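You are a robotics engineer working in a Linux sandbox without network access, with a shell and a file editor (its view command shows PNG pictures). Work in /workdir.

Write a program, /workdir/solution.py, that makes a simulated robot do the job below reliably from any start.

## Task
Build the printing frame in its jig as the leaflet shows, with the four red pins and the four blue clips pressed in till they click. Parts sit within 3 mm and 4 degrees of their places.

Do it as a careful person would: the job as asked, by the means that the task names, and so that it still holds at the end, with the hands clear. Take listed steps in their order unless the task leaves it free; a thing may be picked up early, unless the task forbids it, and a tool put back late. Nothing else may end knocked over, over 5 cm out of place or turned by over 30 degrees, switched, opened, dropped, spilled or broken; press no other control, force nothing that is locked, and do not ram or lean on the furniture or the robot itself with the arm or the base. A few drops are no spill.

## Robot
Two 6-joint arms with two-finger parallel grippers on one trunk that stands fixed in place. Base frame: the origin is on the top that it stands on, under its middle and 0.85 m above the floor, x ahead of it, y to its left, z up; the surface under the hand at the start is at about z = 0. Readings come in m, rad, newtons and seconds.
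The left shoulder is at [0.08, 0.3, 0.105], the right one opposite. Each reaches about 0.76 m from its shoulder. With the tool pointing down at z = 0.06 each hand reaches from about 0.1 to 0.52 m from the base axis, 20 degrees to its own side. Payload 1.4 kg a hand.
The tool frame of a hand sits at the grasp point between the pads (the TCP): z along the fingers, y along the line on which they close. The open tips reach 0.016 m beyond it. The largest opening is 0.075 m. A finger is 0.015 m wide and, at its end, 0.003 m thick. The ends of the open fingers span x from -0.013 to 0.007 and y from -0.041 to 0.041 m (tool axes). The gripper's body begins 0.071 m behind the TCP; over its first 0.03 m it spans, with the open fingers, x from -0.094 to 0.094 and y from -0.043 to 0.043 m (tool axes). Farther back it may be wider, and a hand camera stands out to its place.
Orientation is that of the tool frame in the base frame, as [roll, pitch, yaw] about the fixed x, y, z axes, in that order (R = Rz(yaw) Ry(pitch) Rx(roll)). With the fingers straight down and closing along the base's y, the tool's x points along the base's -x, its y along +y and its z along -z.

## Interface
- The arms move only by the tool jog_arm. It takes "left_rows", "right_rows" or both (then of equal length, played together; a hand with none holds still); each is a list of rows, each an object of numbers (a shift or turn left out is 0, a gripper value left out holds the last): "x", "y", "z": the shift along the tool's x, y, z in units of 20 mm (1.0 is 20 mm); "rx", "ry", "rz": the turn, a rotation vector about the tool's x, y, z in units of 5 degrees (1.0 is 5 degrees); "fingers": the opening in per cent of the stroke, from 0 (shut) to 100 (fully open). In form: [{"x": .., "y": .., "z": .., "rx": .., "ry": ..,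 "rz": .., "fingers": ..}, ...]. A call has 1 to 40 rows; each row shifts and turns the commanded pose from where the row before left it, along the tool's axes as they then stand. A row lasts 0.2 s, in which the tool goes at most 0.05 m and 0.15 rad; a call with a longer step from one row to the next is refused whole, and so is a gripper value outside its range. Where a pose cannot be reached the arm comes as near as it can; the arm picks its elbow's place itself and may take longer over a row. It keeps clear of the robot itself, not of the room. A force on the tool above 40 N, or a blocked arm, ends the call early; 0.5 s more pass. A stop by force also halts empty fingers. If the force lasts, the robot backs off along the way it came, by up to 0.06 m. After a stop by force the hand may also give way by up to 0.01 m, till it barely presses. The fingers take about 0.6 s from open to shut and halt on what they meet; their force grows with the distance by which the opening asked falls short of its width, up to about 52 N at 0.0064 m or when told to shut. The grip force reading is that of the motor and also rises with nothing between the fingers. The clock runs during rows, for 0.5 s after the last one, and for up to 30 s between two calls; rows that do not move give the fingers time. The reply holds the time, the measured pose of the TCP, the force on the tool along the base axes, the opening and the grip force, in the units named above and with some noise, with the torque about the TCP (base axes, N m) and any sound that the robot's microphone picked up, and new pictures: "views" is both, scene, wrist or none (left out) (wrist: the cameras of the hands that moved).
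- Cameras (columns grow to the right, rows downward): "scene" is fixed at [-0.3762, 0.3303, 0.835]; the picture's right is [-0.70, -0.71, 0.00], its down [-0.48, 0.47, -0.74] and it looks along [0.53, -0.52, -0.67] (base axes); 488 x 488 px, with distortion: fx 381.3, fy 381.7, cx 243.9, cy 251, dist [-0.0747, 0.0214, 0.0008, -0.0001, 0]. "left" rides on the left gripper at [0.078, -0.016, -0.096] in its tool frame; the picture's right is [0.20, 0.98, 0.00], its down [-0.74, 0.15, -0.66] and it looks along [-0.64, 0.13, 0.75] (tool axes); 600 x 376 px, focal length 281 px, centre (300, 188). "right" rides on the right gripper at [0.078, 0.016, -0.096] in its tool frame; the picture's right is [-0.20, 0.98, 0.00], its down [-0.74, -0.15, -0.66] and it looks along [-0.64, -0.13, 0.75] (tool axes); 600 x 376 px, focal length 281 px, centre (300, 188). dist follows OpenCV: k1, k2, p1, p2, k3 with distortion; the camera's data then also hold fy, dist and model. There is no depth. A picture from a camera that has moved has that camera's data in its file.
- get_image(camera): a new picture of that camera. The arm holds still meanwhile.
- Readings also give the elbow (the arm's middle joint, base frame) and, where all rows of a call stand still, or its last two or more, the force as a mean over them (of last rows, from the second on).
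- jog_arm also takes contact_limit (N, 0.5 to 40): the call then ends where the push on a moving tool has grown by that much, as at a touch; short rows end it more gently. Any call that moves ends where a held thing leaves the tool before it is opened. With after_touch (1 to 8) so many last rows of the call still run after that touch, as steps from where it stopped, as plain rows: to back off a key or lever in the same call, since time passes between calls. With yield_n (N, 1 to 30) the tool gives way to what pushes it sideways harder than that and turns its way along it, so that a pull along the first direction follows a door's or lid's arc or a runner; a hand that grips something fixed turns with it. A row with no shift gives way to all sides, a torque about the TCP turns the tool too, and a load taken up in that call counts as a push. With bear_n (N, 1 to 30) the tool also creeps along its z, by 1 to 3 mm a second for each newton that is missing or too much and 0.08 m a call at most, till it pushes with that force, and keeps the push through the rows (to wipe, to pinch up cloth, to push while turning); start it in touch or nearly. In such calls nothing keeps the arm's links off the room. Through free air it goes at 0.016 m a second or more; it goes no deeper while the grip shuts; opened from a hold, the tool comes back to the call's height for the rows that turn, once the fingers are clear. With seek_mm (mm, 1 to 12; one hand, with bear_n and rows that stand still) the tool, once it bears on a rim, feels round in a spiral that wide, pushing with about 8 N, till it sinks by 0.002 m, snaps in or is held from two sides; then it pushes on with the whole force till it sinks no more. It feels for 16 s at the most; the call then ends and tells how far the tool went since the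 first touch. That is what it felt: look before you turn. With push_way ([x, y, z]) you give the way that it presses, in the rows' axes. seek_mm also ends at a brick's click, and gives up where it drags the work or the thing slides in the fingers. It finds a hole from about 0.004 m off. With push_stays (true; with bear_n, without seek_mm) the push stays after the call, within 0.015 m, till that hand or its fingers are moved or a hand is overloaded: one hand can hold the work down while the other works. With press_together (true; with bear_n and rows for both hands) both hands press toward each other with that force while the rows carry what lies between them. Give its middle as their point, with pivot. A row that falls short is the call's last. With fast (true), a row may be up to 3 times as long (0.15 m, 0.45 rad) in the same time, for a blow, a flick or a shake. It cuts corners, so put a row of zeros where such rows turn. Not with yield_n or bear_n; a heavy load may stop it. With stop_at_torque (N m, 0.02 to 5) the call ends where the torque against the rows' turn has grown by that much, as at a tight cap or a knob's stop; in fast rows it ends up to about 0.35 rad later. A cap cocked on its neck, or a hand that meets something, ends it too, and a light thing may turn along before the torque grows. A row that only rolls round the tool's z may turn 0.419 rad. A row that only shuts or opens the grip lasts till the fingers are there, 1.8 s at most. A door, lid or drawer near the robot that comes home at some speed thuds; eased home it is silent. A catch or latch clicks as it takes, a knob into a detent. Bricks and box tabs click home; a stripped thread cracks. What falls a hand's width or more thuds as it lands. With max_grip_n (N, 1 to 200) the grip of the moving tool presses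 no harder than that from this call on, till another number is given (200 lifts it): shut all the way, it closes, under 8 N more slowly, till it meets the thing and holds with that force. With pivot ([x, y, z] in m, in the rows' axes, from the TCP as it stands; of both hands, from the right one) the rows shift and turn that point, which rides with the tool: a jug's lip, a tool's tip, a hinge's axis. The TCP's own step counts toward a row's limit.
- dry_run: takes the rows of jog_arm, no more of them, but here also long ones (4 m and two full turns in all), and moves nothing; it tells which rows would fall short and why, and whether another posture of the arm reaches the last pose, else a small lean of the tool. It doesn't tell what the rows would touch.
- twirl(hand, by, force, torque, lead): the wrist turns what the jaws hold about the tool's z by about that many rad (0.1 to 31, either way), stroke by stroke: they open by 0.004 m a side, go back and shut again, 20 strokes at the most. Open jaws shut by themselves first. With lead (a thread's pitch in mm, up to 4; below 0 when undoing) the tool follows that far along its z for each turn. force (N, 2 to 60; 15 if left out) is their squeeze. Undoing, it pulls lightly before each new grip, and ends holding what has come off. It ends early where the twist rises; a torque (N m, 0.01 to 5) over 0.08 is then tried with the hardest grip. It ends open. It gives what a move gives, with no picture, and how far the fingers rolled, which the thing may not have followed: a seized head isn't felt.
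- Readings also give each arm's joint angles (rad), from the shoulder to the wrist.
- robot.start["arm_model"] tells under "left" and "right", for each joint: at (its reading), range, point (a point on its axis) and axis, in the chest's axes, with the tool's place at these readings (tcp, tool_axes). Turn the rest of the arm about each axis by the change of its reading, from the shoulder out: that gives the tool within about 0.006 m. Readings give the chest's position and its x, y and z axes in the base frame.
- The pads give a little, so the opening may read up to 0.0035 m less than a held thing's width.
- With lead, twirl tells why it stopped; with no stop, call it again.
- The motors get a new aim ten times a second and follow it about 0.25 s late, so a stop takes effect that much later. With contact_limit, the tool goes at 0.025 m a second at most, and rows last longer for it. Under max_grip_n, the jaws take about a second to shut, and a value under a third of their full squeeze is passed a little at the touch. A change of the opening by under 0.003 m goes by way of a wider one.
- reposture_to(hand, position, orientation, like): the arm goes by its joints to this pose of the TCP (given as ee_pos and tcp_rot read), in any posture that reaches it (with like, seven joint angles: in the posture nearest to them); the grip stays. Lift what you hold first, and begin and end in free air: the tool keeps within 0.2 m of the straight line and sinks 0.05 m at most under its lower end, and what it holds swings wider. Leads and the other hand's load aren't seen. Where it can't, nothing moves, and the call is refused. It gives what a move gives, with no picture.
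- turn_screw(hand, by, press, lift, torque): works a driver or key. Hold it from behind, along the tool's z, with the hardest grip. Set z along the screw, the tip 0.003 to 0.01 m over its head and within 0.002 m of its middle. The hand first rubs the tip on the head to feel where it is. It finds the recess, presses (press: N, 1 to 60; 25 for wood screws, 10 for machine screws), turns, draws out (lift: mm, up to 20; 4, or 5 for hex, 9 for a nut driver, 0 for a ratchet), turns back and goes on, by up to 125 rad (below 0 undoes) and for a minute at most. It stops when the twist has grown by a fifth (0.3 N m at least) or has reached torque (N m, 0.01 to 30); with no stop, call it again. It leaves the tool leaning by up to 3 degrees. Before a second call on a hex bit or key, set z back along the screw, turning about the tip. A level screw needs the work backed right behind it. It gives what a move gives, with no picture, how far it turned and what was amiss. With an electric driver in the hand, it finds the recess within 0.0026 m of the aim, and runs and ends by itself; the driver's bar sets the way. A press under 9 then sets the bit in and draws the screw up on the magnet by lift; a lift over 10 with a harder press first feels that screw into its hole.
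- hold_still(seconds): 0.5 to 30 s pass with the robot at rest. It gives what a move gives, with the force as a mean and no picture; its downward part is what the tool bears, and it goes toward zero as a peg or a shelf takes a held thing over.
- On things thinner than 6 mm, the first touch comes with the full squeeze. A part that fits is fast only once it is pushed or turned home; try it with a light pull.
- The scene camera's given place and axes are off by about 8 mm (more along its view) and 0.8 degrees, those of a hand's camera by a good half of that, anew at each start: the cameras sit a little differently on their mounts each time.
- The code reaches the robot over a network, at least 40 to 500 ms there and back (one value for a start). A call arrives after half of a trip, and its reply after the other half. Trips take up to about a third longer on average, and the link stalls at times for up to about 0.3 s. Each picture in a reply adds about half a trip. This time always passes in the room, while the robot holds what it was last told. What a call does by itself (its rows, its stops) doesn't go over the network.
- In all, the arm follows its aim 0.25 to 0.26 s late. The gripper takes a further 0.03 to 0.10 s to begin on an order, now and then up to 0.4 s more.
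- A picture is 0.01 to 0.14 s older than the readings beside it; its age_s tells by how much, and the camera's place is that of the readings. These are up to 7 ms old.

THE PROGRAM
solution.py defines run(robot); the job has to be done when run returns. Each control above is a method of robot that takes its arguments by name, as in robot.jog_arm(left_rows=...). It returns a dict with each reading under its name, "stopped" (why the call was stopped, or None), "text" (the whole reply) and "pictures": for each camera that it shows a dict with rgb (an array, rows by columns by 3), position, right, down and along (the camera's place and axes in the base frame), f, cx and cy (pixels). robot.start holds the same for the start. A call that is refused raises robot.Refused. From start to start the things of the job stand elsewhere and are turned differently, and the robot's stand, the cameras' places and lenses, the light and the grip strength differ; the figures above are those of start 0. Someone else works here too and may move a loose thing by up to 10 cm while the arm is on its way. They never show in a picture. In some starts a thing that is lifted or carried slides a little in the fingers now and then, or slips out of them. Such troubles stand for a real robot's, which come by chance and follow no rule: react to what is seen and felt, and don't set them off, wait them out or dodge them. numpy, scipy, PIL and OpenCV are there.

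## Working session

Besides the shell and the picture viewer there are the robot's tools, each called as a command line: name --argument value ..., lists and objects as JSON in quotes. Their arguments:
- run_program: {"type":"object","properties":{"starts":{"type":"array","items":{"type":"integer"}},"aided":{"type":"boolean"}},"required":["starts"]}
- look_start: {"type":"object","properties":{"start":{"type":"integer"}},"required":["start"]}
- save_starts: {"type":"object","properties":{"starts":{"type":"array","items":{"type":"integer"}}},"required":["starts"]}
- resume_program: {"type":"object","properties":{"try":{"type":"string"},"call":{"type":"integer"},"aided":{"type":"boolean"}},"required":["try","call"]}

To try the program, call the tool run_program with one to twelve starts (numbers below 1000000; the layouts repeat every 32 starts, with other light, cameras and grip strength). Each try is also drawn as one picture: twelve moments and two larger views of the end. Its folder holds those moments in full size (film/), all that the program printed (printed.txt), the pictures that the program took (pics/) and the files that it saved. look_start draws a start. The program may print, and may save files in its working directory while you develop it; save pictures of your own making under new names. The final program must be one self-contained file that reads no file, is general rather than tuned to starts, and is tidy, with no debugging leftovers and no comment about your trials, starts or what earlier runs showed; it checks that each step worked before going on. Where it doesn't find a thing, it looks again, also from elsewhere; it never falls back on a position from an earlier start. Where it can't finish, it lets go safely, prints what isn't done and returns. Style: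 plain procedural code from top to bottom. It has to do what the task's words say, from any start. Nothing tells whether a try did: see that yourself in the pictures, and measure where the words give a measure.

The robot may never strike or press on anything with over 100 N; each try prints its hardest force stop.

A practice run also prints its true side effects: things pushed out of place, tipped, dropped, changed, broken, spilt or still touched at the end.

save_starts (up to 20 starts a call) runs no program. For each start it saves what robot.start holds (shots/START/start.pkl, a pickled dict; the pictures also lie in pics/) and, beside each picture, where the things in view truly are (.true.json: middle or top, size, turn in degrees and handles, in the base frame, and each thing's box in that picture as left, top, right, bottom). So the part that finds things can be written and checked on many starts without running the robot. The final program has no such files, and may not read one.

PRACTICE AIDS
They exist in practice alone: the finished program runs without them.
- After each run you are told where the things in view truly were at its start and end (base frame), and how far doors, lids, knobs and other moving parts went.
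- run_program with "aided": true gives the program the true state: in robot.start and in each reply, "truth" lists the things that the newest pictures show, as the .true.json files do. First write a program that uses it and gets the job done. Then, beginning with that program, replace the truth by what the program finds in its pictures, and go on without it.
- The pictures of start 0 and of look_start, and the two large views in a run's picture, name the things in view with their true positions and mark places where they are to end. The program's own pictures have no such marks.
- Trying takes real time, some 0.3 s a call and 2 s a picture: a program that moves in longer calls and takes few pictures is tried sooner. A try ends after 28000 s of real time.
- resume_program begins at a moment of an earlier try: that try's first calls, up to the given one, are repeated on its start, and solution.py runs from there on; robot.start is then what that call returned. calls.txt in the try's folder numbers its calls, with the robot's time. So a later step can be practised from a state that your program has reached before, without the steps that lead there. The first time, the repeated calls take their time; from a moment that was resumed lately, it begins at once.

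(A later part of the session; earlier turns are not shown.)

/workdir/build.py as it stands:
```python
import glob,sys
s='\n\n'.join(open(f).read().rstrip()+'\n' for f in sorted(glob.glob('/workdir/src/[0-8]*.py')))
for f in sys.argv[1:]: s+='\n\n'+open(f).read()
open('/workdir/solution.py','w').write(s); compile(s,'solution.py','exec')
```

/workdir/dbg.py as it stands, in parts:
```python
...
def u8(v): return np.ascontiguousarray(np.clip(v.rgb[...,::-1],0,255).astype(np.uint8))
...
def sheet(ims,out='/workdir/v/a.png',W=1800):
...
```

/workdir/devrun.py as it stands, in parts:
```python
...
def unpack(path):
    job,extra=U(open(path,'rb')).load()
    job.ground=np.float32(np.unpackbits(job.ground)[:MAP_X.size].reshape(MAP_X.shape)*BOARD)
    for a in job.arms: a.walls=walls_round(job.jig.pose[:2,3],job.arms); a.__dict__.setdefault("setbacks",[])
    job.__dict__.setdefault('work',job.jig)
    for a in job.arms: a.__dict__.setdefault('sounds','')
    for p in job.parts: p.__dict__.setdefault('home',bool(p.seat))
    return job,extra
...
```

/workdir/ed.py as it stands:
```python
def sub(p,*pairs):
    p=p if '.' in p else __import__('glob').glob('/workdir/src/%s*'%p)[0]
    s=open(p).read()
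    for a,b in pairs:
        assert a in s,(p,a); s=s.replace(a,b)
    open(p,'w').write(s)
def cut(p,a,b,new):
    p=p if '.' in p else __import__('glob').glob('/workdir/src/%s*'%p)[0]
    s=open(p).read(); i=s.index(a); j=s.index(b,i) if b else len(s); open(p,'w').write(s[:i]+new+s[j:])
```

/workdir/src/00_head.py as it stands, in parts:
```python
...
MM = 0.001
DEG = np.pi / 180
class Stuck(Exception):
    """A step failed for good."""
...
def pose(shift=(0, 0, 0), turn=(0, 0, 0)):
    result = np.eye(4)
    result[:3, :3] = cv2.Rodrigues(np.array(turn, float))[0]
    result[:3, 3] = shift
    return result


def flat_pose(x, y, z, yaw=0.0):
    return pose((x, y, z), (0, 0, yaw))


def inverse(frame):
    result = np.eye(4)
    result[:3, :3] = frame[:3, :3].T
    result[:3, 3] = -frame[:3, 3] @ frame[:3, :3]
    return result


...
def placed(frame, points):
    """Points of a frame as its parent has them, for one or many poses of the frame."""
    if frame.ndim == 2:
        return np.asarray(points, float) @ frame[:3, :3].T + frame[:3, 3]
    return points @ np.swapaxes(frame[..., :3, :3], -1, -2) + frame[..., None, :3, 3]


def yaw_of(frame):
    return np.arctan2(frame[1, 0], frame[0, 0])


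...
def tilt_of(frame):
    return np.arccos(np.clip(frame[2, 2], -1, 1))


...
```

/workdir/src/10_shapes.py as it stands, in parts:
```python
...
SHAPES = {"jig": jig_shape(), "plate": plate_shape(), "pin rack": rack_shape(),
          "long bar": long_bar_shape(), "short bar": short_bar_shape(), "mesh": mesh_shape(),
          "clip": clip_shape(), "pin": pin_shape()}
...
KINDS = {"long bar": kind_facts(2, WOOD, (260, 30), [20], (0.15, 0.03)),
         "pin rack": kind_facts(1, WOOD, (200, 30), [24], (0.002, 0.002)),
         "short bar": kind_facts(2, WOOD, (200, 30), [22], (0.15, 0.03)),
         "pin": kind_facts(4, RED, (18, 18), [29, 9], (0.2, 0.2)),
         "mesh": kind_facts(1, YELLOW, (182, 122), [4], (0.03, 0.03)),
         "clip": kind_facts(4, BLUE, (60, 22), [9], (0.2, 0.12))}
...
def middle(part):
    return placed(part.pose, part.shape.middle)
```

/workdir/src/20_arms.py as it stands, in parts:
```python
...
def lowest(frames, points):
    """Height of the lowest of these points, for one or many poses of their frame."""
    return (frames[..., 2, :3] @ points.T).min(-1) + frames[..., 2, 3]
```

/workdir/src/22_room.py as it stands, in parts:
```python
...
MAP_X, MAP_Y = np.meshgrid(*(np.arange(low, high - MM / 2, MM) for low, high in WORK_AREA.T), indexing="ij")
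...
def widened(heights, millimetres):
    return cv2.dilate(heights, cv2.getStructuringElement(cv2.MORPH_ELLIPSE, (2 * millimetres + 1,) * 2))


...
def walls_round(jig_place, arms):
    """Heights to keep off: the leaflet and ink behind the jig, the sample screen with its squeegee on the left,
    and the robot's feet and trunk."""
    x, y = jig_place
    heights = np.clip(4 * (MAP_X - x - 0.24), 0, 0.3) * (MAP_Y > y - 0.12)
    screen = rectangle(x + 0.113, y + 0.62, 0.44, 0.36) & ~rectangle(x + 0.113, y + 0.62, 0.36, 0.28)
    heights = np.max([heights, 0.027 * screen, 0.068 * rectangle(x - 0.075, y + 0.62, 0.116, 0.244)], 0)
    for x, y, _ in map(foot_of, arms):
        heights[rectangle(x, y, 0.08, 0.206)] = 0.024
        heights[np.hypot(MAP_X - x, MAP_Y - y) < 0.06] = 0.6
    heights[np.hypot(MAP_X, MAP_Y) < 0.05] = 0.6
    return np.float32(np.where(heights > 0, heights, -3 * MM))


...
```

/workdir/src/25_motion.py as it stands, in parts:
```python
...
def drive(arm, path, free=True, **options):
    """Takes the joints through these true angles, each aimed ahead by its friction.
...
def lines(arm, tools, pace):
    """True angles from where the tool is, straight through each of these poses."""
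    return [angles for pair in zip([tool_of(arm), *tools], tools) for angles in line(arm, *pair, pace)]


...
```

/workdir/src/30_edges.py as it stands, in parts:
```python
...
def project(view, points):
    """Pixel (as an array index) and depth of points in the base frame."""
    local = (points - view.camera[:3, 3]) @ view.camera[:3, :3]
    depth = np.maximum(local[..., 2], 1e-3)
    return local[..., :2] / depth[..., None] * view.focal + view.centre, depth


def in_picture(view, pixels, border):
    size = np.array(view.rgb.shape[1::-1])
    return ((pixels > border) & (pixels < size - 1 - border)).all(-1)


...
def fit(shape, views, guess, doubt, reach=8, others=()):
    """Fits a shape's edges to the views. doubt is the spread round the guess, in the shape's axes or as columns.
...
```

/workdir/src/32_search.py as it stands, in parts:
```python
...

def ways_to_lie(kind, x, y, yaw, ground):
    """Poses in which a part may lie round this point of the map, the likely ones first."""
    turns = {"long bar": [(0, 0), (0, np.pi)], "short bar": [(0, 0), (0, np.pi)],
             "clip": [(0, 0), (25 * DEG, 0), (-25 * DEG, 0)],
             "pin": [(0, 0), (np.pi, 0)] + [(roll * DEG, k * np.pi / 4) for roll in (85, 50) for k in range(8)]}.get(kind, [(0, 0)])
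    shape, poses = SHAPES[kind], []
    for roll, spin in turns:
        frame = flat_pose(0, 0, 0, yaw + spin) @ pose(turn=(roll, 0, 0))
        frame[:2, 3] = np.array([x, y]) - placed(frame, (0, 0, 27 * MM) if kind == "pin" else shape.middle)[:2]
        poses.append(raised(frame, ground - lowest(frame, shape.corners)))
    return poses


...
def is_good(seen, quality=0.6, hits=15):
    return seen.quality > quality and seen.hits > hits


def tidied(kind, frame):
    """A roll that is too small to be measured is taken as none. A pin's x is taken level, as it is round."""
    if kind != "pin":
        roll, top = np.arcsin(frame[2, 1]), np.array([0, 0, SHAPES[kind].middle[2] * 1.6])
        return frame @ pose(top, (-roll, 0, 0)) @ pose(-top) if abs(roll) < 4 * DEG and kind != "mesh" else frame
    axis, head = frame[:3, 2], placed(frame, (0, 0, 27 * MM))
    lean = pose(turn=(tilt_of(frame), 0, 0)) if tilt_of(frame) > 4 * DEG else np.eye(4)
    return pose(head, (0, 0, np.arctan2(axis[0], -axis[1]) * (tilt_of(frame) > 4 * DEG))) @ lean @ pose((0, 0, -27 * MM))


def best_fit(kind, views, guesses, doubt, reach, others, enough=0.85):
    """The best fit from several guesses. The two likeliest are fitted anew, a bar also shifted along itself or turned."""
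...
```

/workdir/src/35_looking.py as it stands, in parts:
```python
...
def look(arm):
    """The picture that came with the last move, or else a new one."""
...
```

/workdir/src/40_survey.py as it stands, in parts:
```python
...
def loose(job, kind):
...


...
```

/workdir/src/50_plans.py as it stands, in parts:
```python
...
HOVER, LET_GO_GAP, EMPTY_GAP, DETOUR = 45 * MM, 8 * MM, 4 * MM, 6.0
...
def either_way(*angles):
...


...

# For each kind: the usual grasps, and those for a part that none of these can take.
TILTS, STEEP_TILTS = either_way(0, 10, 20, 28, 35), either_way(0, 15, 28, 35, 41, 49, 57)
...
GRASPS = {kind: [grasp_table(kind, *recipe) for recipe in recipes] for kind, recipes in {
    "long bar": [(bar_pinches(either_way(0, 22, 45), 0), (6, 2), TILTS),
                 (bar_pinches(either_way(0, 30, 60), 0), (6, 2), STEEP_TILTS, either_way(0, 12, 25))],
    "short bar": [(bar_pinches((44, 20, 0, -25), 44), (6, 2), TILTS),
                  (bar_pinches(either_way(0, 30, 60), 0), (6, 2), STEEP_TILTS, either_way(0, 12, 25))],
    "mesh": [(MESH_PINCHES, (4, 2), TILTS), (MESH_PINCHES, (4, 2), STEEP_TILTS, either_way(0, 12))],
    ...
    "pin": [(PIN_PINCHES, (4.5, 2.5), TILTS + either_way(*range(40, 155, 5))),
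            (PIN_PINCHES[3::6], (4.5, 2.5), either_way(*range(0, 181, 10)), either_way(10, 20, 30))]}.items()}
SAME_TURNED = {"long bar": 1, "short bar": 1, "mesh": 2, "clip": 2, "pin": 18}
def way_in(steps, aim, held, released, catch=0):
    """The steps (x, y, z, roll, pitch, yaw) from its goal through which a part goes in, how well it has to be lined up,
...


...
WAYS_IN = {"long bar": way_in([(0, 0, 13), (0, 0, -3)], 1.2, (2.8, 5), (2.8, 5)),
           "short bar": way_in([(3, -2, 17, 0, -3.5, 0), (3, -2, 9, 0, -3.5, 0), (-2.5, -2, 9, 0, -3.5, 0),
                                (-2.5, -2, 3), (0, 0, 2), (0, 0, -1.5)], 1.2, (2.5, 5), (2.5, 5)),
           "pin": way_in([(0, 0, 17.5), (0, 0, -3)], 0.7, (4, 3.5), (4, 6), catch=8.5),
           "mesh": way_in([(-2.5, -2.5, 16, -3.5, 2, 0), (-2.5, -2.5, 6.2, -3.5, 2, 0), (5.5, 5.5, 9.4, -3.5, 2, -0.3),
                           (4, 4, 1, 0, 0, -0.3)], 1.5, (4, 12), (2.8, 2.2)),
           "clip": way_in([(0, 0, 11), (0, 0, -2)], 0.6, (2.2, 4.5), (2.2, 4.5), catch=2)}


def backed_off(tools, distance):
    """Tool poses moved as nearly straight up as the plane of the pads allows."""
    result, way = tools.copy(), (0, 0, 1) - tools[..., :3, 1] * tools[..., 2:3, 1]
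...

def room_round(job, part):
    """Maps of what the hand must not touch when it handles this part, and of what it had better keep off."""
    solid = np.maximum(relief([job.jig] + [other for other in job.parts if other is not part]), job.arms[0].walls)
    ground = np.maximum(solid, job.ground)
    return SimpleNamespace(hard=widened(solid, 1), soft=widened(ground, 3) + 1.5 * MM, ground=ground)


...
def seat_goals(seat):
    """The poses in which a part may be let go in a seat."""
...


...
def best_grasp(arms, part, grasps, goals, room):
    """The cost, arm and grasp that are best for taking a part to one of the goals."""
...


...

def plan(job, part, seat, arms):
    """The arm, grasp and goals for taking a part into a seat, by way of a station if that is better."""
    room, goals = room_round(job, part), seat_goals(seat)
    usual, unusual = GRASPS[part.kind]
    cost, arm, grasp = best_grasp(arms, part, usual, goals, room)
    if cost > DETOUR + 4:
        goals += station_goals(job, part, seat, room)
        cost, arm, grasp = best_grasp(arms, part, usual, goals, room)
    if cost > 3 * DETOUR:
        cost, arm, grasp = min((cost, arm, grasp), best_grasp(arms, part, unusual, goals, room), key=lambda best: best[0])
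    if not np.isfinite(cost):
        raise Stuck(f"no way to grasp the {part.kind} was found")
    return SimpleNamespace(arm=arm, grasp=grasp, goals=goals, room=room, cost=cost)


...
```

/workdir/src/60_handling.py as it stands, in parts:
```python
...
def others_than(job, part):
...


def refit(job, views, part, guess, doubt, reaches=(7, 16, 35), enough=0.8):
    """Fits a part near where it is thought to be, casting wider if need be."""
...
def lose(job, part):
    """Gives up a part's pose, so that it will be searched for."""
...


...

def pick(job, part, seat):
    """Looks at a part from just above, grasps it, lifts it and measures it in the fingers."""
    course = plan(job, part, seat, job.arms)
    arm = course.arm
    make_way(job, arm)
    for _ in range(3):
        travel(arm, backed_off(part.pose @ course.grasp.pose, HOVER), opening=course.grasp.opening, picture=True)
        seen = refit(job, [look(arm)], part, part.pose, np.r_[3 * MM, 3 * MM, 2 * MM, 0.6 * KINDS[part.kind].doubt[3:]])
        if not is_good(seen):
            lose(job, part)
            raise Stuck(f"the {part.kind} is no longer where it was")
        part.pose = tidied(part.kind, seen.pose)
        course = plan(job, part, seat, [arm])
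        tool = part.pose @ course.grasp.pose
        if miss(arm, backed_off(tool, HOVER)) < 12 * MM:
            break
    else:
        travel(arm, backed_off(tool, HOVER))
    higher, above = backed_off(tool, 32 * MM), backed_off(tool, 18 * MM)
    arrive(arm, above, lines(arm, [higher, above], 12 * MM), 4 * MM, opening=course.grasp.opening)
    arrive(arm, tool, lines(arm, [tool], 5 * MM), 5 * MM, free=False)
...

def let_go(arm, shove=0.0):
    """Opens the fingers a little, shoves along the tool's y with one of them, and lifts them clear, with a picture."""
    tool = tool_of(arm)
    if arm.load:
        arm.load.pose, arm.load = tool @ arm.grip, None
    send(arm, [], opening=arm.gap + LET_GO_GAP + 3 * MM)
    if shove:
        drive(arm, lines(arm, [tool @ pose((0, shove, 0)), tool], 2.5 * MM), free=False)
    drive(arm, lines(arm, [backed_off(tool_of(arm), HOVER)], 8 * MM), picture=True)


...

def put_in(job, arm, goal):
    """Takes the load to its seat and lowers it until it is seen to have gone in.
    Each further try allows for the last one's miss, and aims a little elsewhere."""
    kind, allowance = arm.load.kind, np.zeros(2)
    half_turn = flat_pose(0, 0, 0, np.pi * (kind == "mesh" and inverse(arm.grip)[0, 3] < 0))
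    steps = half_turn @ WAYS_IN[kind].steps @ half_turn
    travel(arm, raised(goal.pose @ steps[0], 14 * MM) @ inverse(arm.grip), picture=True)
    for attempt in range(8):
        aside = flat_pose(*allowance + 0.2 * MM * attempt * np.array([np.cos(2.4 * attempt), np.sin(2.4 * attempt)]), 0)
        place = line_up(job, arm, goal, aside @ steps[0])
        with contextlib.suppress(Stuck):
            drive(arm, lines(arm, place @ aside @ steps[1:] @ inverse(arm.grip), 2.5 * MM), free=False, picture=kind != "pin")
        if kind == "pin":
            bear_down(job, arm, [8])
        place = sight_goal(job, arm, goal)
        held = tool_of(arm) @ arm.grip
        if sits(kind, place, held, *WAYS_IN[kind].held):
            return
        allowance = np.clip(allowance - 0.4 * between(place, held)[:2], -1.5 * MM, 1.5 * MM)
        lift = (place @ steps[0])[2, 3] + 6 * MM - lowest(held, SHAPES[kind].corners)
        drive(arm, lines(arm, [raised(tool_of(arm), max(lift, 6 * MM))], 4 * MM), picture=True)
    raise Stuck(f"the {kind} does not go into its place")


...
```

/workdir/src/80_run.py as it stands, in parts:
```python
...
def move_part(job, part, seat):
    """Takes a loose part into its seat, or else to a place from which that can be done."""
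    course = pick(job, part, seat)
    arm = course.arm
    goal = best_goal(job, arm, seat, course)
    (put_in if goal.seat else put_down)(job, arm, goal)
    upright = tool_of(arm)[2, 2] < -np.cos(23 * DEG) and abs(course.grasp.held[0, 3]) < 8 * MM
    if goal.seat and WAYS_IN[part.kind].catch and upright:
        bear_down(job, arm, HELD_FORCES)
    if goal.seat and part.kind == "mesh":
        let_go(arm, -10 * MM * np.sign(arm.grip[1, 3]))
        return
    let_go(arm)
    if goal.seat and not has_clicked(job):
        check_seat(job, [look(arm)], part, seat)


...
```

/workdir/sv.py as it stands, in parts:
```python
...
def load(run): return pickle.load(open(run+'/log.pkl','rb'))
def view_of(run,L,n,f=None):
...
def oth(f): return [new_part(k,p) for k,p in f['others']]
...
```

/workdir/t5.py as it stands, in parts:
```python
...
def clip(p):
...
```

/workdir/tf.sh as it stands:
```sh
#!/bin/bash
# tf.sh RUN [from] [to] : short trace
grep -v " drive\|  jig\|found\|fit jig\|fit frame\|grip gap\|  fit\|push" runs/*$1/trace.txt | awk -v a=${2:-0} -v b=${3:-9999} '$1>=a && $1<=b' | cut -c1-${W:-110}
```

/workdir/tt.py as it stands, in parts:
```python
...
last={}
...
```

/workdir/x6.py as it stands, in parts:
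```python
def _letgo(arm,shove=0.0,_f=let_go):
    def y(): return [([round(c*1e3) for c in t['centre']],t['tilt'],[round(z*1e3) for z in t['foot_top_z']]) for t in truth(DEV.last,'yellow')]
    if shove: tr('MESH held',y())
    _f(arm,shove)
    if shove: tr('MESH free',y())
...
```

```bash
cd /workdir && export OMP_NUM_THREADS=1 && cat > t39.py <<'EOF'
from sv import *
import time
run='runs/028_start116'; L=load(run)
for n in (199,200,235):
    f=[e[3] for e in L if e[0]=='fit' and e[1]==n][0]; v=view_of(run,L,n,f); head=placed(f['pose'] if n!=235 else f['guess'],(0,0,.027))
    t0=time.time(); R=[]
    for g in ways_to_lie('pin',*head[:2],0,.002):
        s=fit(SHAPES['pin'],[v],g,KINDS['pin'].doubt,16,oth(f)); s=fit(SHAPES['pin'],[v],s.pose,KINDS['pin'].doubt,9,oth(f))
        R.append((round(s.quality,2),round(s.hits),round(tilt_of(s.pose)/DEG),(placed(s.pose,(0,0,.0165))*1e3).round().tolist()))
    print(n,'%.1fs'%(time.time()-t0),sorted(R,reverse=True)[:5])
EOF
python3 t39.py; grep -h "leaflet" -r runs/0*/printed.txt | head -3; python3 - <<'EOF'
import pickle,glob
for r in sorted(glob.glob('runs/02[678]*/log.pkl')):
    T={}
    for e in pickle.load(open(r,'rb')):
        if e[0]=='call' and e[1]<100:
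            for t in e[4].get('truth',[]): T.setdefault(t['name'],t)
    L=[t for n,t in T.items() if 'leaflet' in n]; S=[t for n,t in T.items() if n=='frame jig']
    if L and S: print(r[5:-8],[round(a-b,3) for a,b in zip(L[0]['centre'],S[0]['centre'])],L[0].get('size'),L[0]['yaw'],S[0]['yaw'])
EOF
```

```text
199 0.5s [(np.float64(0.93), 45, 99, [490.0, -34.0, 10.0]), (np.float64(0.78), 41, 68, [491.0, -31.0, 6.0]), (np.float64(0.74), 41, 67, [491.0, -33.0, 9.0]), (np.float64(0.68), 41, 43, [503.0, -33.0, 7.0]), (np.float64(0.56), 34, 35, [504.0, -42.0, 9.0])]
200 0.6s [(np.float64(0.81), 36, 99, [490.0, -34.0, 10.0]), (np.float64(0.72), 35, 65, [492.0, -31.0, 7.0]), (np.float64(0.69), 33, 67, [491.0, -33.0, 9.0]), (np.float64(0.62), 28, 55, [497.0, -32.0, 11.0]), (np.float64(0.57), 40, 47, [504.0, -33.0, 7.0])]
235 0.6s [(np.float64(0.29), 16, 100, [500.0, -29.0, 6.0]), (np.float64(0.29), 13, 107, [495.0, -30.0, 3.0]), (np.float64(0.25), 14, 80, [505.0, -27.0, 4.0]), (np.float64(0.2), 9, 49, [506.0, -45.0, 16.0]), (np.float64(0.13), 9, 36, [490.0, -40.0, 16.0])]
027_start66 [0.336, 0.112, 0.12] [0.42, 0.193, 0.265] -92.0 -90.0
027_start67 [0.349, 0.111, 0.12] [0.42, 0.193, 0.265] -88.0 -90.0
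027_start71 [0.341, 0.1, 0.12] [0.42, 0.193, 0.265] -90.0 -90.0
027_start81 [0.34, 0.11, 0.12] [0.42, 0.193, 0.265] -90.0 -90.0
027_start82 [0.351, 0.105, 0.12] [0.42, 0.193, 0.265] -90.0 -90.0
027_start84 [0.34, 0.11, 0.12] [0.42, 0.193, 0.265] -90.0 -90.0
027_start87 [0.334, 0.095, 0.12] [0.42, 0.193, 0.265] -89.0 -90.0
027_start90 [0.351, 0.114, 0.12] [0.42, 0.193, 0.265] -88.0 -90.0
028_start113 [0.34, 0.11, 0.12] [0.42, 0.193, 0.265] -90.0 -90.0
028_start114 [0.351, 0.105, 0.12] [0.42, 0.193, 0.265] -90.0 -90.0
028_start116 [0.34, 0.11, 0.12] [0.42, 0.193, 0.265] -90.0 -90.0
028_start119 [0.334, 0.095, 0.12] [0.42, 0.193, 0.265] -89.0 -90.0
028_start69 [0.344, 0.114, 0.12] [0.42, 0.193, 0.265] -90.0 -90.0
028_start83 [0.353, 0.112, 0.12] [0.42, 0.193, 0.265] -91.0 -90.0
028_start98 [0.336, 0.112, 0.12] [0.42, 0.193, 0.265] -92.0 -90.0
028_start99 [0.349, 0.111, 0.12] [0.42, 0.193, 0.265] -88.0 -90.0
```

```bash
cd /workdir && export OMP_NUM_THREADS=1 && cat > t40.py <<'EOF'
from sv import *
run='runs/028_start116'; L=load(run); ims=[]
V=[e for e in L if e[0]=='view' and e[1]>30]
P=np.array([(.514+.08,-.187+y,.2) for y in(-.2,.2)])
def sc(e):
    v=SimpleNamespace(rgb=np.zeros((376,600,3)),**e[3]); px,d=project(v,np.vstack([P,P-(.08,0,.2)])); return (in_picture(v,px,0)&(d>.03)).sum()
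for e in sorted(V,key=sc)[::-1][:4]:
    v=view_of(run,L,e[1]); im=cv2.resize(u8(v),None,fx=1.5,fy=1.5)
    for y in(-.21,.21):
      for lean,c in((10,(255,0,0)),(20,(0,255,0)),(30,(0,0,255))):
        q=np.array([(.514+z*np.tan(lean*DEG),-.187+y,z) for z in np.linspace(0,.26,27)]); px,d=project(v,q)
        for p in px[d>.03]: cv2.circle(im,tuple((p*1.5).astype(int).tolist()),2,c,-1)
    ims.append(im)
sheet(ims)
EOF
python3 t40.py
```

```text
(no output)
```

View /workdir/v/a.png

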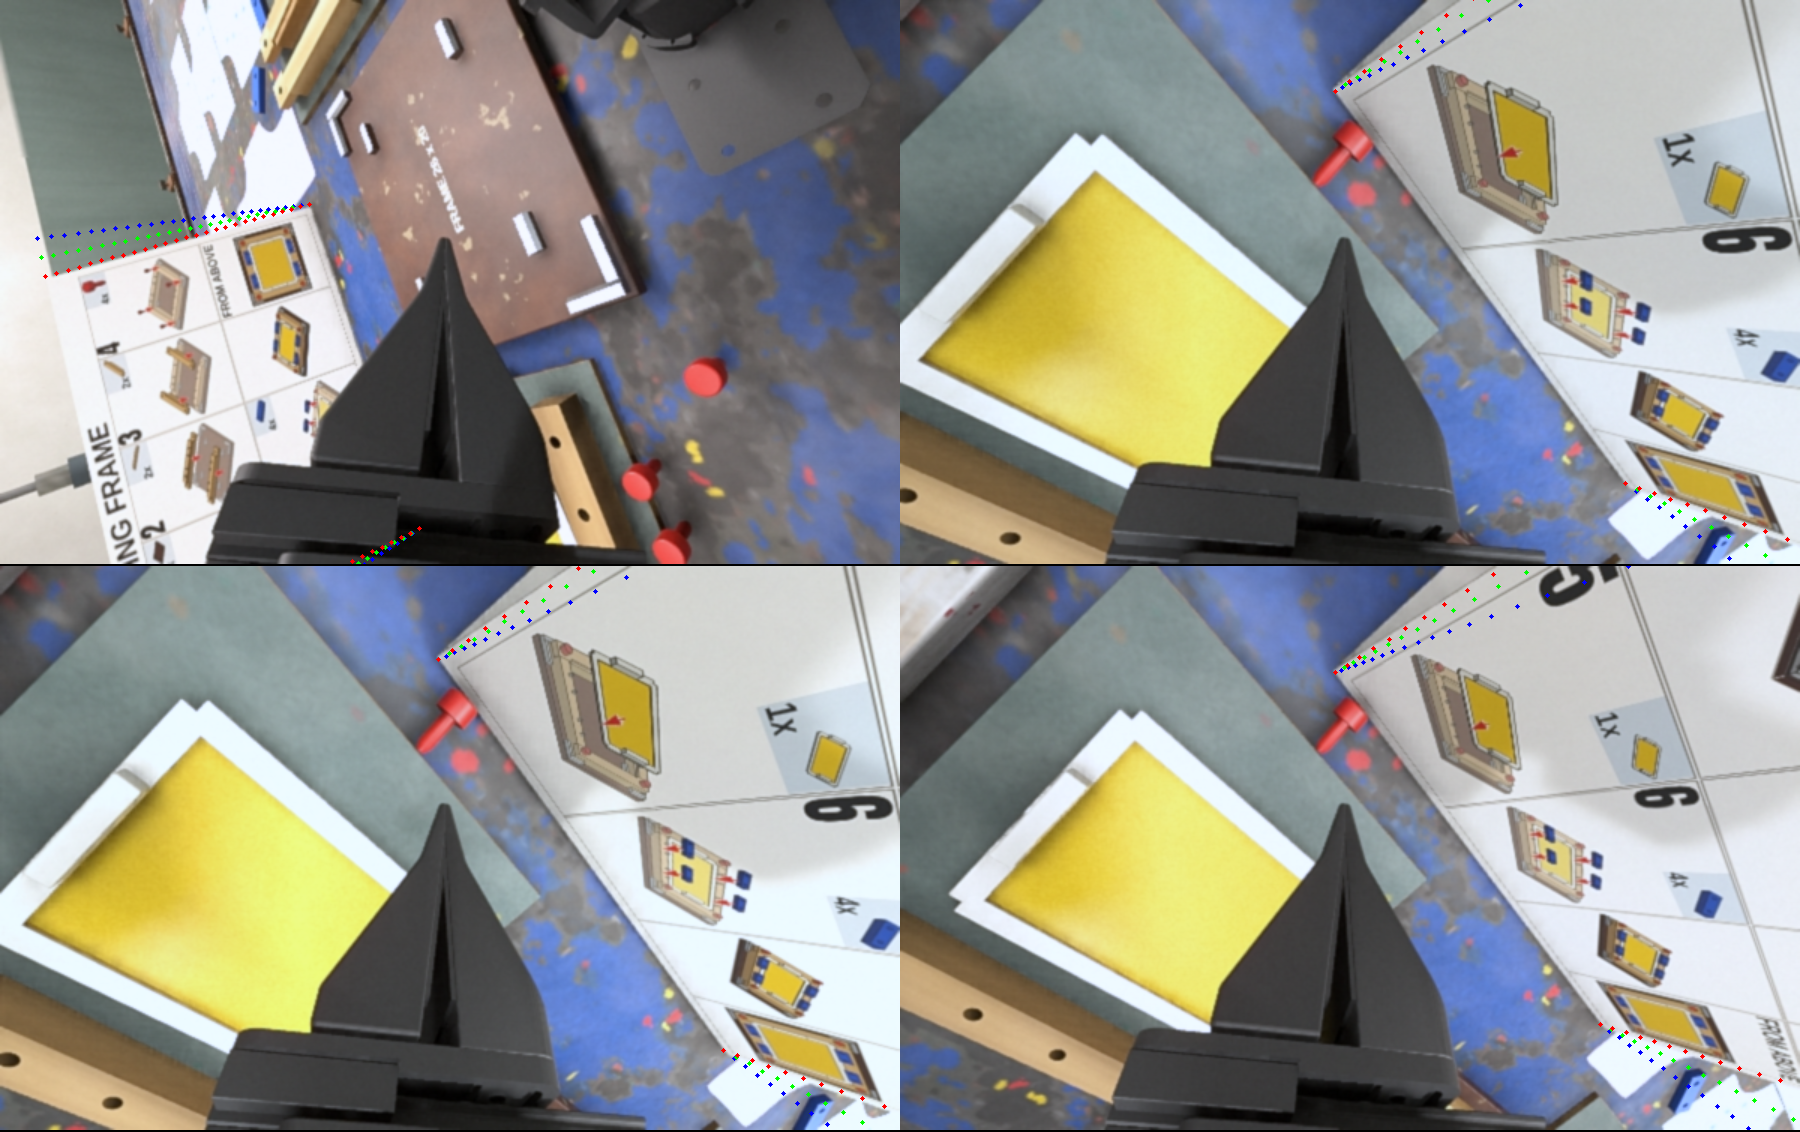

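```bash
cd /workdir && ./tf.sh 028_start99 136 156 | grep -v "  at" | cut -c1-140 | head -30; echo; ./tf.sh 028_start99 300 356 | grep -v "  at\|drive" | cut -c1-150 | head -70
```

```text
136 584s sits short bar True -1.2 -0.0 -1.2 | 0.1 0.4 0.2
136 584s CHECKPOINT short bar
136 584s plan pin 179 254 18 tilt 178 left cost 18.4 skew 0 tooltilt 35 open 34 1746
141 614s plan pin 178 254 19 tilt 177 left cost 17.4 skew 0 tooltilt 35 open 34 1746
146 628s STUCK something is in the way of the left hand
148 632s plan pin 127 -136 16 tilt 0 right cost 1.4 skew 0 tooltilt 0 open 34 18
153 658s plan pin 127 -136 17 tilt 0 right cost 0.6 skew 0 tooltilt 0 open 34 18

303 1036s goal 226 -40 27 seat
316 1066s SHORT ched as far as the arm can: row 5 (row 5: the arm would meet the robot's body; short by 0.007 
317 1067s STUCK the right arm was stopped: it could not follow
320 1072s sits pin False -0.5 1.7 4.6 | 0.9 -0.3 -0.7
330 1089s SHORT oached as far as the arm can: row 6 (row 6: the arm would meet the robot's body; short by 0.00
331 1090s STUCK the right arm was stopped: it could not follow
334 1095s sits pin False -0.3 1.6 4.9 | 1.0 0.1 -0.2
340 1107s SHORT ched as far as the arm can: row 9 (row 9: the arm would meet the robot's body; short by 0.006 
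341 1108s STUCK the right arm was stopped: it could not follow
342 1109s SHORT ched as far as the arm can: row 2 (row 2: the arm would meet the robot's body; short by 0.012 
343 1110s STUCK the right arm was stopped: it could not follow
344 1111s sits pin True -0.1 1.8 -0.1 | 0.7 -0.0 -0.1
346 1116s sits pin True 1.3 -0.2 -0.3 | 0.7 -0.7 -100.2
346 1116s press right tilt 12
351 1129s SOUND snap
353 1134s CHECKPOINT pin
353 1134s plan mesh 425 138 17 tilt 0 left cost 2.4 skew 0 tooltilt 10 open 28 2
```

```bash
cd /workdir && cat tf.sh; ./tf.sh 028_start119 462 476 | cut -c1-140 | head -24; echo; ./tf.sh 028_start119 534 550 | grep -v "  at" | cut -c1-150 | head -24; python3 tt.py 028_start119 clip 462 476 | tail -6;  python3 tt.py 028_start119 clip 534 550 | tail -8
```

```text
#!/bin/bash
# tf.sh RUN [from] [to] : short trace
grep -v " drive\|  jig\|found\|fit jig\|fit frame\|grip gap\|  fit\|push" runs/*$1/trace.txt | awk -v a=${2:-0} -v b=${3:-9999} '$1>=a && $1<=b' | cut -c1-${W:-110}
465 1598s sits mesh True 1.7 0.6 -0.2 | 0.2 0.1 -0.1
465 1598s CHECKPOINT mesh
465 1598s plan clip 395 -703 11 tilt 26 right cost 12.3 skew 22 tooltilt 17 open 71 866
466 1609s plan clip 394 -704 11 tilt 26 right cost 11.6 skew 22 tooltilt 18 open 71 866
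470 1618s STUCK something is in the way of the right hand
472 1621s plan clip 398 -620 13 tilt 0 right cost 1.9 skew 0 tooltilt 0 open 38 2
473 1629s plan clip 399 -621 14 tilt 0 right cost 1.5 skew 0 tooltilt 0 open 38 2

535 1777s CHECKPOINT clip
535 1777s plan clip 394 -704 11 tilt 26 right cost 13.8 skew 34 tooltilt 31 open 49 866
536 1787s plan clip 394 -704 11 tilt 27 right cost 13.7 skew 34 tooltilt 32 open 49 866
544 1803s STUCK the fingers missed the clip
546 1806s plan clip 394 -704 11 tilt 27 right cost 15.4 skew 55 tooltilt 23 open 66 866
547 1812s plan clip 407 -711 11 tilt 11 right cost 8.8 skew 0 tooltilt 30 open 38 2
548 1816s plan clip 407 -711 12 tilt 11 right cost 8.7 skew 0 tooltilt 29 open 38 2
462 blue 129 -589 5 yaw -77.0 tilt 0 foot 0 ; blue 407 -700 11 yaw -6.0 tilt 27 foot 0 ; blue 410 -618 13 yaw -159.0 tilt 0 foot 8 ; blue 332 -711 10 yaw -87.0 tilt 10 foot 0
476 blue 406 -701 10 yaw -3.0 tilt 27 foot 0
534 blue 393 -200 45 yaw 90.0 tilt 0 foot 40 ; blue 406 -701 10 yaw -3.0 tilt 28 foot 0 ; blue 394 -300 45 yaw -91.0 tilt 0 foot 40 ; blue 229 -299 45 yaw 90.0 tilt 0 foot 40
544 blue 420 -708 10 yaw -36.0 tilt 12 foot 0
545 blue 420 -709 10 yaw -35.0 tilt 12 foot 0
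546 blue 420 -709 10 yaw -35.0 tilt 11 foot 0
```

```bash
cd /workdir && awk '$1>=141 && $1<=147' runs/028_start99/trace.txt | cut -c1-170; python3 tt.py 028_start99 pin 139 148 | tail -5 | cut -c1-200; awk '$1>=300 && $1<=346' runs/028_start99/trace.txt | grep -v "fit\|grip" | cut -c1-110 | head -50; python3 tt.py 028_start99 pin 310 352 | cut -c1-60
```

```text
141 614s   drive l 51 err 0.4 -0.5 -1.2 | 0.1 0.1 0.0 dq -2 -1 -4 7 -2 -2 bias 1 -1 -3 2 1 0 way -++-++
141 614s   fit pin pic 141 q1.00/29 -0.4 0.5 -0.4 | -0.5 0.7 0.0
141 614s plan pin 178 254 19 tilt 177 left cost 17.4 skew 0 tooltilt 35 open 34 1746
142 621s   drive l 9 err 1.1 -0.2 -0.8 | 0.1 -0.0 -0.0 dq 2 -5 -1 5 -0 1 bias 0 0 -3 1 2 0 way -++---
143 623s   drive l 5 err 5.3 -3.0 -3.9 | 0.1 0.9 0.0 dq -8 -12 -3 32 2 -11 bias 0 0 -3 1 2 0 way -++---
144 624s   drive l 3 err 5.4 -2.9 -3.6 | 0.2 1.0 -0.1 dq -6 -10 -3 32 2 -12 bias 0 0 -3 1 2 0 way +++--+
145 626s   drive l 3 err 5.6 -3.0 -3.5 | 0.2 1.0 -0.1 dq -6 -11 -2 32 2 -11 bias 0 0 -3 1 2 0 way +++--+
146 628s   drive l 3 err 5.7 -3.1 -3.3 | 0.3 1.1 -0.1 dq -5 -9 -2 33 2 -12 bias 0 0 -3 1 2 0 way +++--+
146 628s STUCK something is in the way of the left hand
139 red 219 219 9 yaw 178.0 tilt 91 foot -4 ; red 531 129 17 yaw -22.0 tilt 0 foot 0 ; red 178 258 17 yaw -31.0 tilt 180 foot 0 ; red 131 -133 17 yaw -161.0 tilt 0 foot 0
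143 red 218 219 9 yaw 177.0 tilt 92 foot -4
144 red 218 220 9 yaw 176.0 tilt 92 foot -4
147 red 221 221 9 yaw 180.0 tilt 89 foot -4
148 red 221 221 9 yaw 177.0 tilt 91 foot -4
300 1030s   drive r 2 err -0.4 0.6 0.1 | -0.2 -0.2 0.0 dq -1 -0 0 -0 6 -1 bias -1 0 1 -1 -3 -1 way +-+-++
301 1032s   drive r 5 err 0.9 0.1 0.6 | -0.1 0.1 0.2 dq -2 4 1 -1 2 -1 bias -1 0 1 -1 -3 -1 way +++--+
303 1036s   drive r 8 err 0.3 -0.1 0.5 | -0.1 0.1 0.1 dq -0 3 0 -1 -0 0 bias -1 -0 1 -1 -3 -1 way ---+++
303 1036s goal 226 -40 27 seat
305 1048s   drive r 45 err 1.0 -0.6 -0.5 | 0.3 0.5 -0.1 dq 1 -1 2 -3 -9 -3 bias -1 -0 0 -0 -1 -1 way +++---
305 1048s   at -0.6 -0.7 31.5 | 2.5 -0.2 1.2
306 1050s   drive r 4 err -0.0 -2.1 -0.4 | 0.3 -0.2 0.5 dq -1 1 -5 -6 1 0 bias -1 -0 2 2 -1 -1 way ++---+
306 1050s   at 3.2 1.6 17.0 | 1.6 -0.9 0.1
307 1052s   drive r 3 err 1.1 0.2 0.4 | -0.1 0.2 -0.0 dq -3 1 -1 4 -3 1 bias -0 -0 2 1 -0 -1 way ++++-+
307 1052s   at -0.6 -1.0 18.6 | 0.4 0.1 -0.2
308 1054s   drive r 2 err 0.1 0.8 -0.4 | -0.1 0.1 -0.3 dq 2 -1 2 5 -1 -0 bias -0 -0 2 -0 -0 -1 way +++--+
309 1055s   drive r 2 err 0.5 -0.7 0.1 | 0.1 0.1 0.3 dq -1 -0 -1 -4 -2 0 bias -0 -0 2 1 -0 -1 way -+---+
310 1057s   drive r 2 err 0.3 -1.0 -0.2 | 0.1 0.0 0.1 dq -0 0 -3 -2 -1 -1 bias -0 -0 2 1 0 -1 way ++-+++
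311 1058s   drive r 2 err -0.4 0.5 -0.1 | -0.3 -0.1 -0.3 dq 0 2 -2 7 4 1 bias -0 -0 3 -1 0 -1 way ++++++
312 1060s   drive r 2 err -1.1 1.1 0.6 | -0.0 0.1 -0.1 dq 1 1 6 -3 -1 2 bias -0 -0 1 0 0 -1 way +-+--+
313 1061s   drive r 2 err -0.3 0.7 0.7 | -0.1 0.2 -0.0 dq -1 2 2 -0 -2 3 bias 0 -1 1 0 0 -1 way ---+-+
314 1063s   drive r 2 err -0.7 0.7 0.9 | -0.2 -0.2 -0.5 dq -1 -0 3 -2 4 -8 bias 0 -1 -0 0 -1 1 way ---++-
315 1064s   drive r 2 err 0.8 -0.6 -0.2 | 0.1 0.2 0.1 dq -1 -0 -1 -0 -4 -0 bias 0 -1 0 0 0 1 way +--+-+
316 1066s SHORT ched as far as the arm can: row 5 (row 5: the arm would meet the robot's body; short by 0.007 
317 1067s STUCK the right arm was stopped: it could not follow
318 1069s   push 214.5 -38.5 66.1 [1.1, 0.8, 5.0]
320 1072s   at -0.5 1.7 4.6 | 0.9 -0.3 -0.7
320 1072s sits pin False -0.5 1.7 4.6 | 0.9 -0.3 -0.7
321 1074s   drive r 6 err -2.1 0.7 1.3 | -0.3 -0.3 -0.2 dq -1 5 1 -1 7 -1 bias 1 -2 -0 1 0 1 way ---+++
321 1074s   at -1.5 1.9 21.0 | 1.0 0.1 -0.8
322 1076s   drive r 2 err 0.9 0.2 -0.9 | -0.1 0.1 0.4 dq 1 -0 -4 9 -0 10 bias 0 -2 1 -2 0 -1 way -++---
322 1076s   at 0.5 -1.1 19.6 | -0.2 -0.3 -0.2
323 1078s   drive r 2 err -0.9 0.0 0.9 | 0.2 0.0 -0.1 dq -0 -1 8 -13 -2 -7 bias 0 -2 -1 2 1 1 way +++-+-
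324 1080s   drive r 2 err 0.4 -1.6 -0.5 | 0.2 -0.2 0.1 dq -1 -2 -4 -3 2 -6 bias 0 -1 0 2 0 2 way ++-+++
325 1081s   drive r 2 err -0.5 1.5 -0.0 | -0.1 0.1 -0.3 dq 2 0 4 4 -1 3 bias 0 -2 -1 1 1 1 way ++++-+
326 1083s   drive r 2 err 0.4 -0.9 -0.4 | 0.2 0.2 0.0 dq 1 0 -1 -3 -4 -2 bias 0 -2 -1 2 1 2 way -+----
327 1084s   drive r 2 err 0.4 -3.2 -1.0 | 0.2 -0.2 0.4 dq -0 3 -13 0 2 -1 bias 0 -2 -1 2 0 2 way -+-++-
328 1086s   drive r 2 err 0.2 1.5 0.9 | -0.3 0.3 -0.6 dq -1 2 4 5 -3 -2 bias 0 -2 -2 2 1 2 way --++--
329 1087s   drive r 2 err -0.9 -0.2 0.6 | -0.2 -0.2 -0.1 dq -1 4 -2 -0 3 -1 bias 1 -3 -1 2 0 2 way +---+-
330 1089s SHORT oached as far as the arm can: row 6 (row 6: the arm would meet the robot's body; short by 0.00
331 1090s STUCK the right arm was stopped: it could not follow
332 1092s   push 213.3 -38.2 65.1 [1.6, -0.2, 4.9]
334 1095s   at -0.3 1.6 4.9 | 1.0 0.1 -0.2
334 1095s sits pin False -0.3 1.6 4.9 | 1.0 0.1 -0.2
335 1098s   drive r 6 err -3.7 1.6 1.3 | -0.4 -1.1 -0.1 dq -0 -0 3 -3 21 -2 bias 1 -3 -2 3 0 2 way ---+-+
335 1098s   at -2.7 4.6 19.0 | 2.0 0.4 -0.6
336 1100s   drive r 3 err 0.5 0.9 -0.7 | 0.2 0.1 0.1 dq 2 -5 5 -1 -2 2 bias -0 -2 -3 3 1 2 way -++---
336 1100s   at 0.0 -3.6 18.5 | 0.2 -0.1 0.2
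337 1101s   drive r 2 err 1.4 -0.3 -1.9 | 0.2 -0.1 0.3 dq 2 -7 -2 5 1 2 bias -1 0 -3 2 1 1 way ++-+-+
338 1103s   drive r 2 err 0.8 -0.2 -1.0 | 0.3 0.2 0.4 dq 2 -2 0 -0 -5 7 bias -1 1 -3 2 1 1 way -++--+
339 1104s   drive r 2 err -0.4 0.1 -0.2 | 0.1 -0.1 0.1 dq 1 -2 2 -2 2 -0 bias -1 1 -3 2 0 1 way -++-+-
340 1107s SHORT ched as far as the arm can: row 9 (row 9: the arm would meet the robot's body; short by 0.006 
341 1108s STUCK the right arm was stopped: it could not follow
342 1109s SHORT ched as far as the arm can: row 2 (row 2: the arm would meet the robot's body; short by 0.012 
343 1110s STUCK the right arm was stopped: it could not follow
310 red 228 -265 36 yaw 5.0 tilt 0 foot 19 ; red 398 -35 35 
311 red 227 -35 60 yaw 87.0 tilt 3 foot 42
312 red 228 -35 59 yaw 87.0 tilt 3 foot 42
313 red 228 -35 60 yaw 87.0 tilt 3 foot 43
314 red 227 -35 58 yaw 87.0 tilt 3 foot 41
315 red 228 -34 61 yaw 87.0 tilt 3 foot 44
316 red 228 -35 54 yaw 87.0 tilt 3 foot 37
318 red 227 -266 36 yaw 5.0 tilt 0 foot 19 ; red 397 -35 35 
319 red 226 -36 48 yaw 87.0 tilt 2 foot 31
321 red 225 -37 65 yaw 87.0 tilt 1 foot 48
322 red 228 -35 63 yaw 87.0 tilt 3 foot 46
323 red 228 -36 59 yaw 88.0 tilt 2 foot 42
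324 red 227 -34 61 yaw 87.0 tilt 2 foot 44
325 red 227 -37 61 yaw 88.0 tilt 3 foot 44
326 red 228 -34 62 yaw 88.0 tilt 3 foot 45
327 red 227 -32 62 yaw 87.0 tilt 2 foot 45
328 red 228 -38 60 yaw 88.0 tilt 3 foot 43
329 red 227 -36 59 yaw 87.0 tilt 2 foot 42
330 red 227 -35 51 yaw 88.0 tilt 2 foot 34
332 red 226 -36 48 yaw 87.0 tilt 1 foot 31
335 red 224 -38 62 yaw 87.0 tilt 1 foot 46
336 red 230 -36 62 yaw 88.0 tilt 2 foot 45
337 red 228 -35 63 yaw 88.0 tilt 2 foot 46
338 red 228 -35 62 yaw 88.0 tilt 3 foot 45
339 red 227 -36 60 yaw 88.0 tilt 2 foot 43
340 red 227 -266 36 yaw 4.0 tilt 0 foot 19 ; red 228 -36 43 
343 red 227 -36 43 yaw 88.0 tilt 2 foot 26
350 red 228 -36 40 yaw 88.0 tilt 2 foot 23
351 red 227 -36 34 yaw 88.0 tilt 0 foot 18
```

```bash
cd /workdir && export OMP_NUM_THREADS=1 && python3 - <<'EOF'
from ed import *
sub('22',('np.clip(4 * (MAP_X - x - 0.24), 0, 0.3)','np.clip(2 * (MAP_X - x - 0.24), 0, 0.3)'))
sub('50',('''# For each kind: the usual grasps, and those for a part that none of these can take.''','''# For each kind: the usual grasps first, then those for a part that none of these can take.'''),
('''either_way(*range(0, 181, 10)), either_way(10, 20, 30))]}.items()}''','''either_way(*range(0, 181, 10)), either_way(10, 20, 30)),
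            ([((0, 0, 11), spin, 7.8, 2) for spin in (90, 270)], (4.5, 2.5), either_way(*range(80, 181, 5)))]}.items()}'''),
('''(5.5, 5.5, 9.4, -3.5, 2, -0.3),
                           (4, 4, 1, 0, 0, -0.3)]''','''(5.5, 5.5, 9.4, -3.5, 2, 0.2),
                           (4, 3, 0.5, 0, 0, 0.2)]'''),
('''           "clip": way_in([(0, 0, 11), (0, 0, -2)], 0.6, (2.2, 4.5), (2.2, 4.5), catch=2)}
''','''           "clip": way_in([(0, 0, 11), (0, 0, -2)], 0.6, (2.2, 4.5), (2.2, 4.5), catch=2)}

# Once let go, the mesh is squared up against the near bar with one finger, and slid along it till the far end is in.
MESH_NUDGES = np.array([(10, 0, 0), (10, -6, 0), (0, -6, 0)]) * MM
'''),
('''def room_round(job, part):
    """Maps of what the hand must not touch when it handles this part, and of what it had better keep off."""
''','''def room_round(job, part, tight=False):
    """Maps of what the hand must not touch when it handles this part, and of what it had better keep off.
    In a tight spot it may brush things."""
'''),
('''    return SimpleNamespace(hard=widened(solid, 1), soft=widened(ground, 3) + 1.5 * MM, ground=ground)''',
'''    hard = -widened(-solid, 5) if tight else widened(solid, 1)
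    return SimpleNamespace(hard=hard, soft=widened(ground, 3) + 1.5 * MM, ground=ground)'''),
('''def plan(job, part, seat, arms):''','''def plan(job, part, seat, arms, tight=False):'''),
('''    room, goals = room_round(job, part), seat_goals(seat)
    usual, unusual = GRASPS[part.kind]
''','''    room, goals = room_round(job, part, tight), seat_goals(seat)
    usual, *unusual = GRASPS[part.kind]
'''),
('''    if cost > 3 * DETOUR:
        cost, arm, grasp = min((cost, arm, grasp), best_grasp(arms, part, unusual, goals, room), key=lambda best: best[0])
    if not np.isfinite(cost):
        raise Stuck(f"no way to grasp the {part.kind} was found")
    return SimpleNamespace(arm=arm, grasp=grasp, goals=goals, room=room, cost=cost)
''','''    for grasps in unusual:
        if cost > 3 * DETOUR:
            cost, arm, grasp = min((cost, arm, grasp), best_grasp(arms, part, grasps, goals, room), key=lambda best: best[0])
    if np.isfinite(cost):
        return SimpleNamespace(arm=arm, grasp=grasp, goals=goals, room=room, cost=cost)
    if tight or not part.failures:
        raise Stuck(f"no way to grasp the {part.kind} was found")
    return plan(job, part, seat, arms, tight=True)
'''))
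sub('60',('''def pick(job, part, seat):''','''def sight_loose(job, view, part):
    """Measures a loose part anew. If it fits poorly, it may lie in another way than was thought."""
    doubt = KINDS[part.kind].doubt
    seen = refit(job, [view], part, part.pose, np.r_[3 * MM, 3 * MM, 2 * MM, 0.6 * doubt[3:]])
    if seen.quality < 0.85:
        ground = max(lowest(part.pose, part.shape.corners), 0)
        guesses = ways_to_lie(part.kind, *placed(part.pose, landmark(part.kind))[:2], yaw_of(part.pose), ground)
        other = best_fit(part.kind, [view], guesses, doubt, 14, others_than(job, part))
        seen = other if other.quality > seen.quality + 0.05 and is_good(other, 0.7, 20) else seen
    if not is_good(seen):
        lose(job, part)
        raise Stuck(f"the {part.kind} is no longer where it was")
    part.pose = tidied(part.kind, seen.pose)


def pick(job, part, seat):'''),
('''        seen = refit(job, [look(arm)], part, part.pose, np.r_[3 * MM, 3 * MM, 2 * MM, 0.6 * KINDS[part.kind].doubt[3:]])
        if not is_good(seen):
            lose(job, part)
            raise Stuck(f"the {part.kind} is no longer where it was")
        part.pose = tidied(part.kind, seen.pose)
''','''        sight_loose(job, look(arm), part)
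'''),
('''def let_go(arm, shove=0.0):
    """Opens the fingers a little, shoves along the tool's y with one of them, and lifts them clear, with a picture."""''',
'''def let_go(arm, nudges=()):
    """Opens the fingers a little, moves them through these shifts, and lifts them clear, with a picture."""'''),
('''    if shove:
        drive(arm, lines(arm, [tool @ pose((0, shove, 0)), tool], 2.5 * MM), free=False)''',
'''    if len(nudges):
        drive(arm, lines(arm, [pose(nudge) @ tool for nudge in nudges], 2.5 * MM), free=False)'''),
('''def put_in(job, arm, goal):''','''def held_end(arm):
    """The half turn, if one is needed, that brings the mesh's x to the end by which it is held."""
    return flat_pose(0, 0, 0, np.pi * (arm.load.kind == "mesh" and inverse(arm.grip)[0, 3] < 0))


def put_in(job, arm, goal):'''),
('''    half_turn = flat_pose(0, 0, 0, np.pi * (kind == "mesh" and inverse(arm.grip)[0, 3] < 0))
    steps = half_turn @ WAYS_IN[kind].steps @ half_turn
''','''    twist = flat_pose(0, 0, 0, 0.4 * DEG * np.sin(2.4 * arm.load.failures))
    steps = twist @ held_end(arm) @ WAYS_IN[kind].steps @ held_end(arm)
'''))
sub('32',('''def ways_to_lie(kind, x, y, yaw, ground):''','''def landmark(kind):
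    """The point of a part that shows best from above."""
    return np.array([0, 0, 27 * MM]) if kind == "pin" else SHAPES[kind].middle


def ways_to_lie(kind, x, y, yaw, ground):'''),
('''placed(frame, (0, 0, 27 * MM) if kind == "pin" else shape.middle)[:2]''','''placed(frame, landmark(kind))[:2]'''),
('''    axis, head = frame[:3, 2], placed(frame, (0, 0, 27 * MM))''','''    axis, head = frame[:3, 2], placed(frame, landmark(kind))'''),
('''@ lean @ pose((0, 0, -27 * MM))''','''@ lean @ pose(-landmark(kind))'''))
sub('80',('''        let_go(arm, -10 * MM * np.sign(arm.grip[1, 3]))''','''        let_go(arm, MESH_NUDGES @ (goal.pose @ held_end(arm))[:3, :3].T)'''))
EOF
sed -i 's/def _letgo(arm,shove=0.0,_f=let_go)/def _letgo(arm,shove=(),_f=let_go)/; s/if shove:/if len(shove):/g' x6.py
cat >> t39.py <<'EOF'
job,seats=None,None
exec(open('devrun.py').read().split('def restore')[0])
job,seats=unpack(run+'/ck_234.pkl')
for a in job.arms: a.load=None
part=loose(job,'pin')[0]
for n in (199,200):
    f=[e[3] for e in L if e[0]=='fit' and e[1]==n][0]; v=view_of(run,L,n,f); part.pose=f['guess']; sight_loose(job,v,part); print(middle(part),tilt_of(part.pose)/DEG)
for dx,dy in((0,0),(.004,.03),(.008,.03),(.012,.03)):
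  for yaw in (0,45,90,135,180):
    P0=part.pose; m=middle(part); part.pose=flat_pose(m[0]+dx,m[1]+dy,0,yaw*DEG)@pose((-m[0],-m[1],0))@P0; part.failures=1; t0=time.time()
    try: c=plan(job,part,seats[0],job.arms); print(dx,yaw,c.arm.name,round(c.cost,1),c.grasp.width,'%.1fs'%(time.time()-t0),end=' | ')
    except Stuck as e: print(dx,yaw,e,end=' | ')
    part.pose=P0
  print()
EOF
python3 build.py && python3 t39.py | tail -6
```

```text
[ 0.4902 -0.034   0.0105] 98.59323715721062
[ 0.5026 -0.032   0.0068] 47.02672100749913
0 0 right 4.8 0.018000000000000002 0.1s | 0 45 right 12.2 0.018000000000000002 6.2s | 0 90 right 22.0 0.018000000000000002 5.3s | 0 135 right 22.8 0.0078 5.7s | 0 180 left 18.1 0.018000000000000002 11.0s | 
0.004 0 right 5.9 0.018000000000000002 0.0s | 0.004 45 right 13.2 0.018000000000000002 5.7s | 0.004 90 right 23.1 0.018000000000000002 11.3s | 0.004 135 right 23.4 0.0078 5.1s | 0.004 180 left 18.6 0.018000000000000002 10.9s | 
0.008 0 right 6.8 0.018000000000000002 0.0s | 0.008 45 right 14.0 0.018000000000000002 10.7s | 0.008 90 no way to grasp the pin was found | 0.008 135 right 24.6 0.0078 10.8s | 0.008 180 no way to grasp the pin was found | 
0.012 0 right 8.8 0.018000000000000002 0.0s | 0.012 45 right 17.6 0.018000000000000002 11.1s | 0.012 90 no way to grasp the pin was found | 0.012 135 no way to grasp the pin was found | 0.012 180 no way to grasp the pin was found | 
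```

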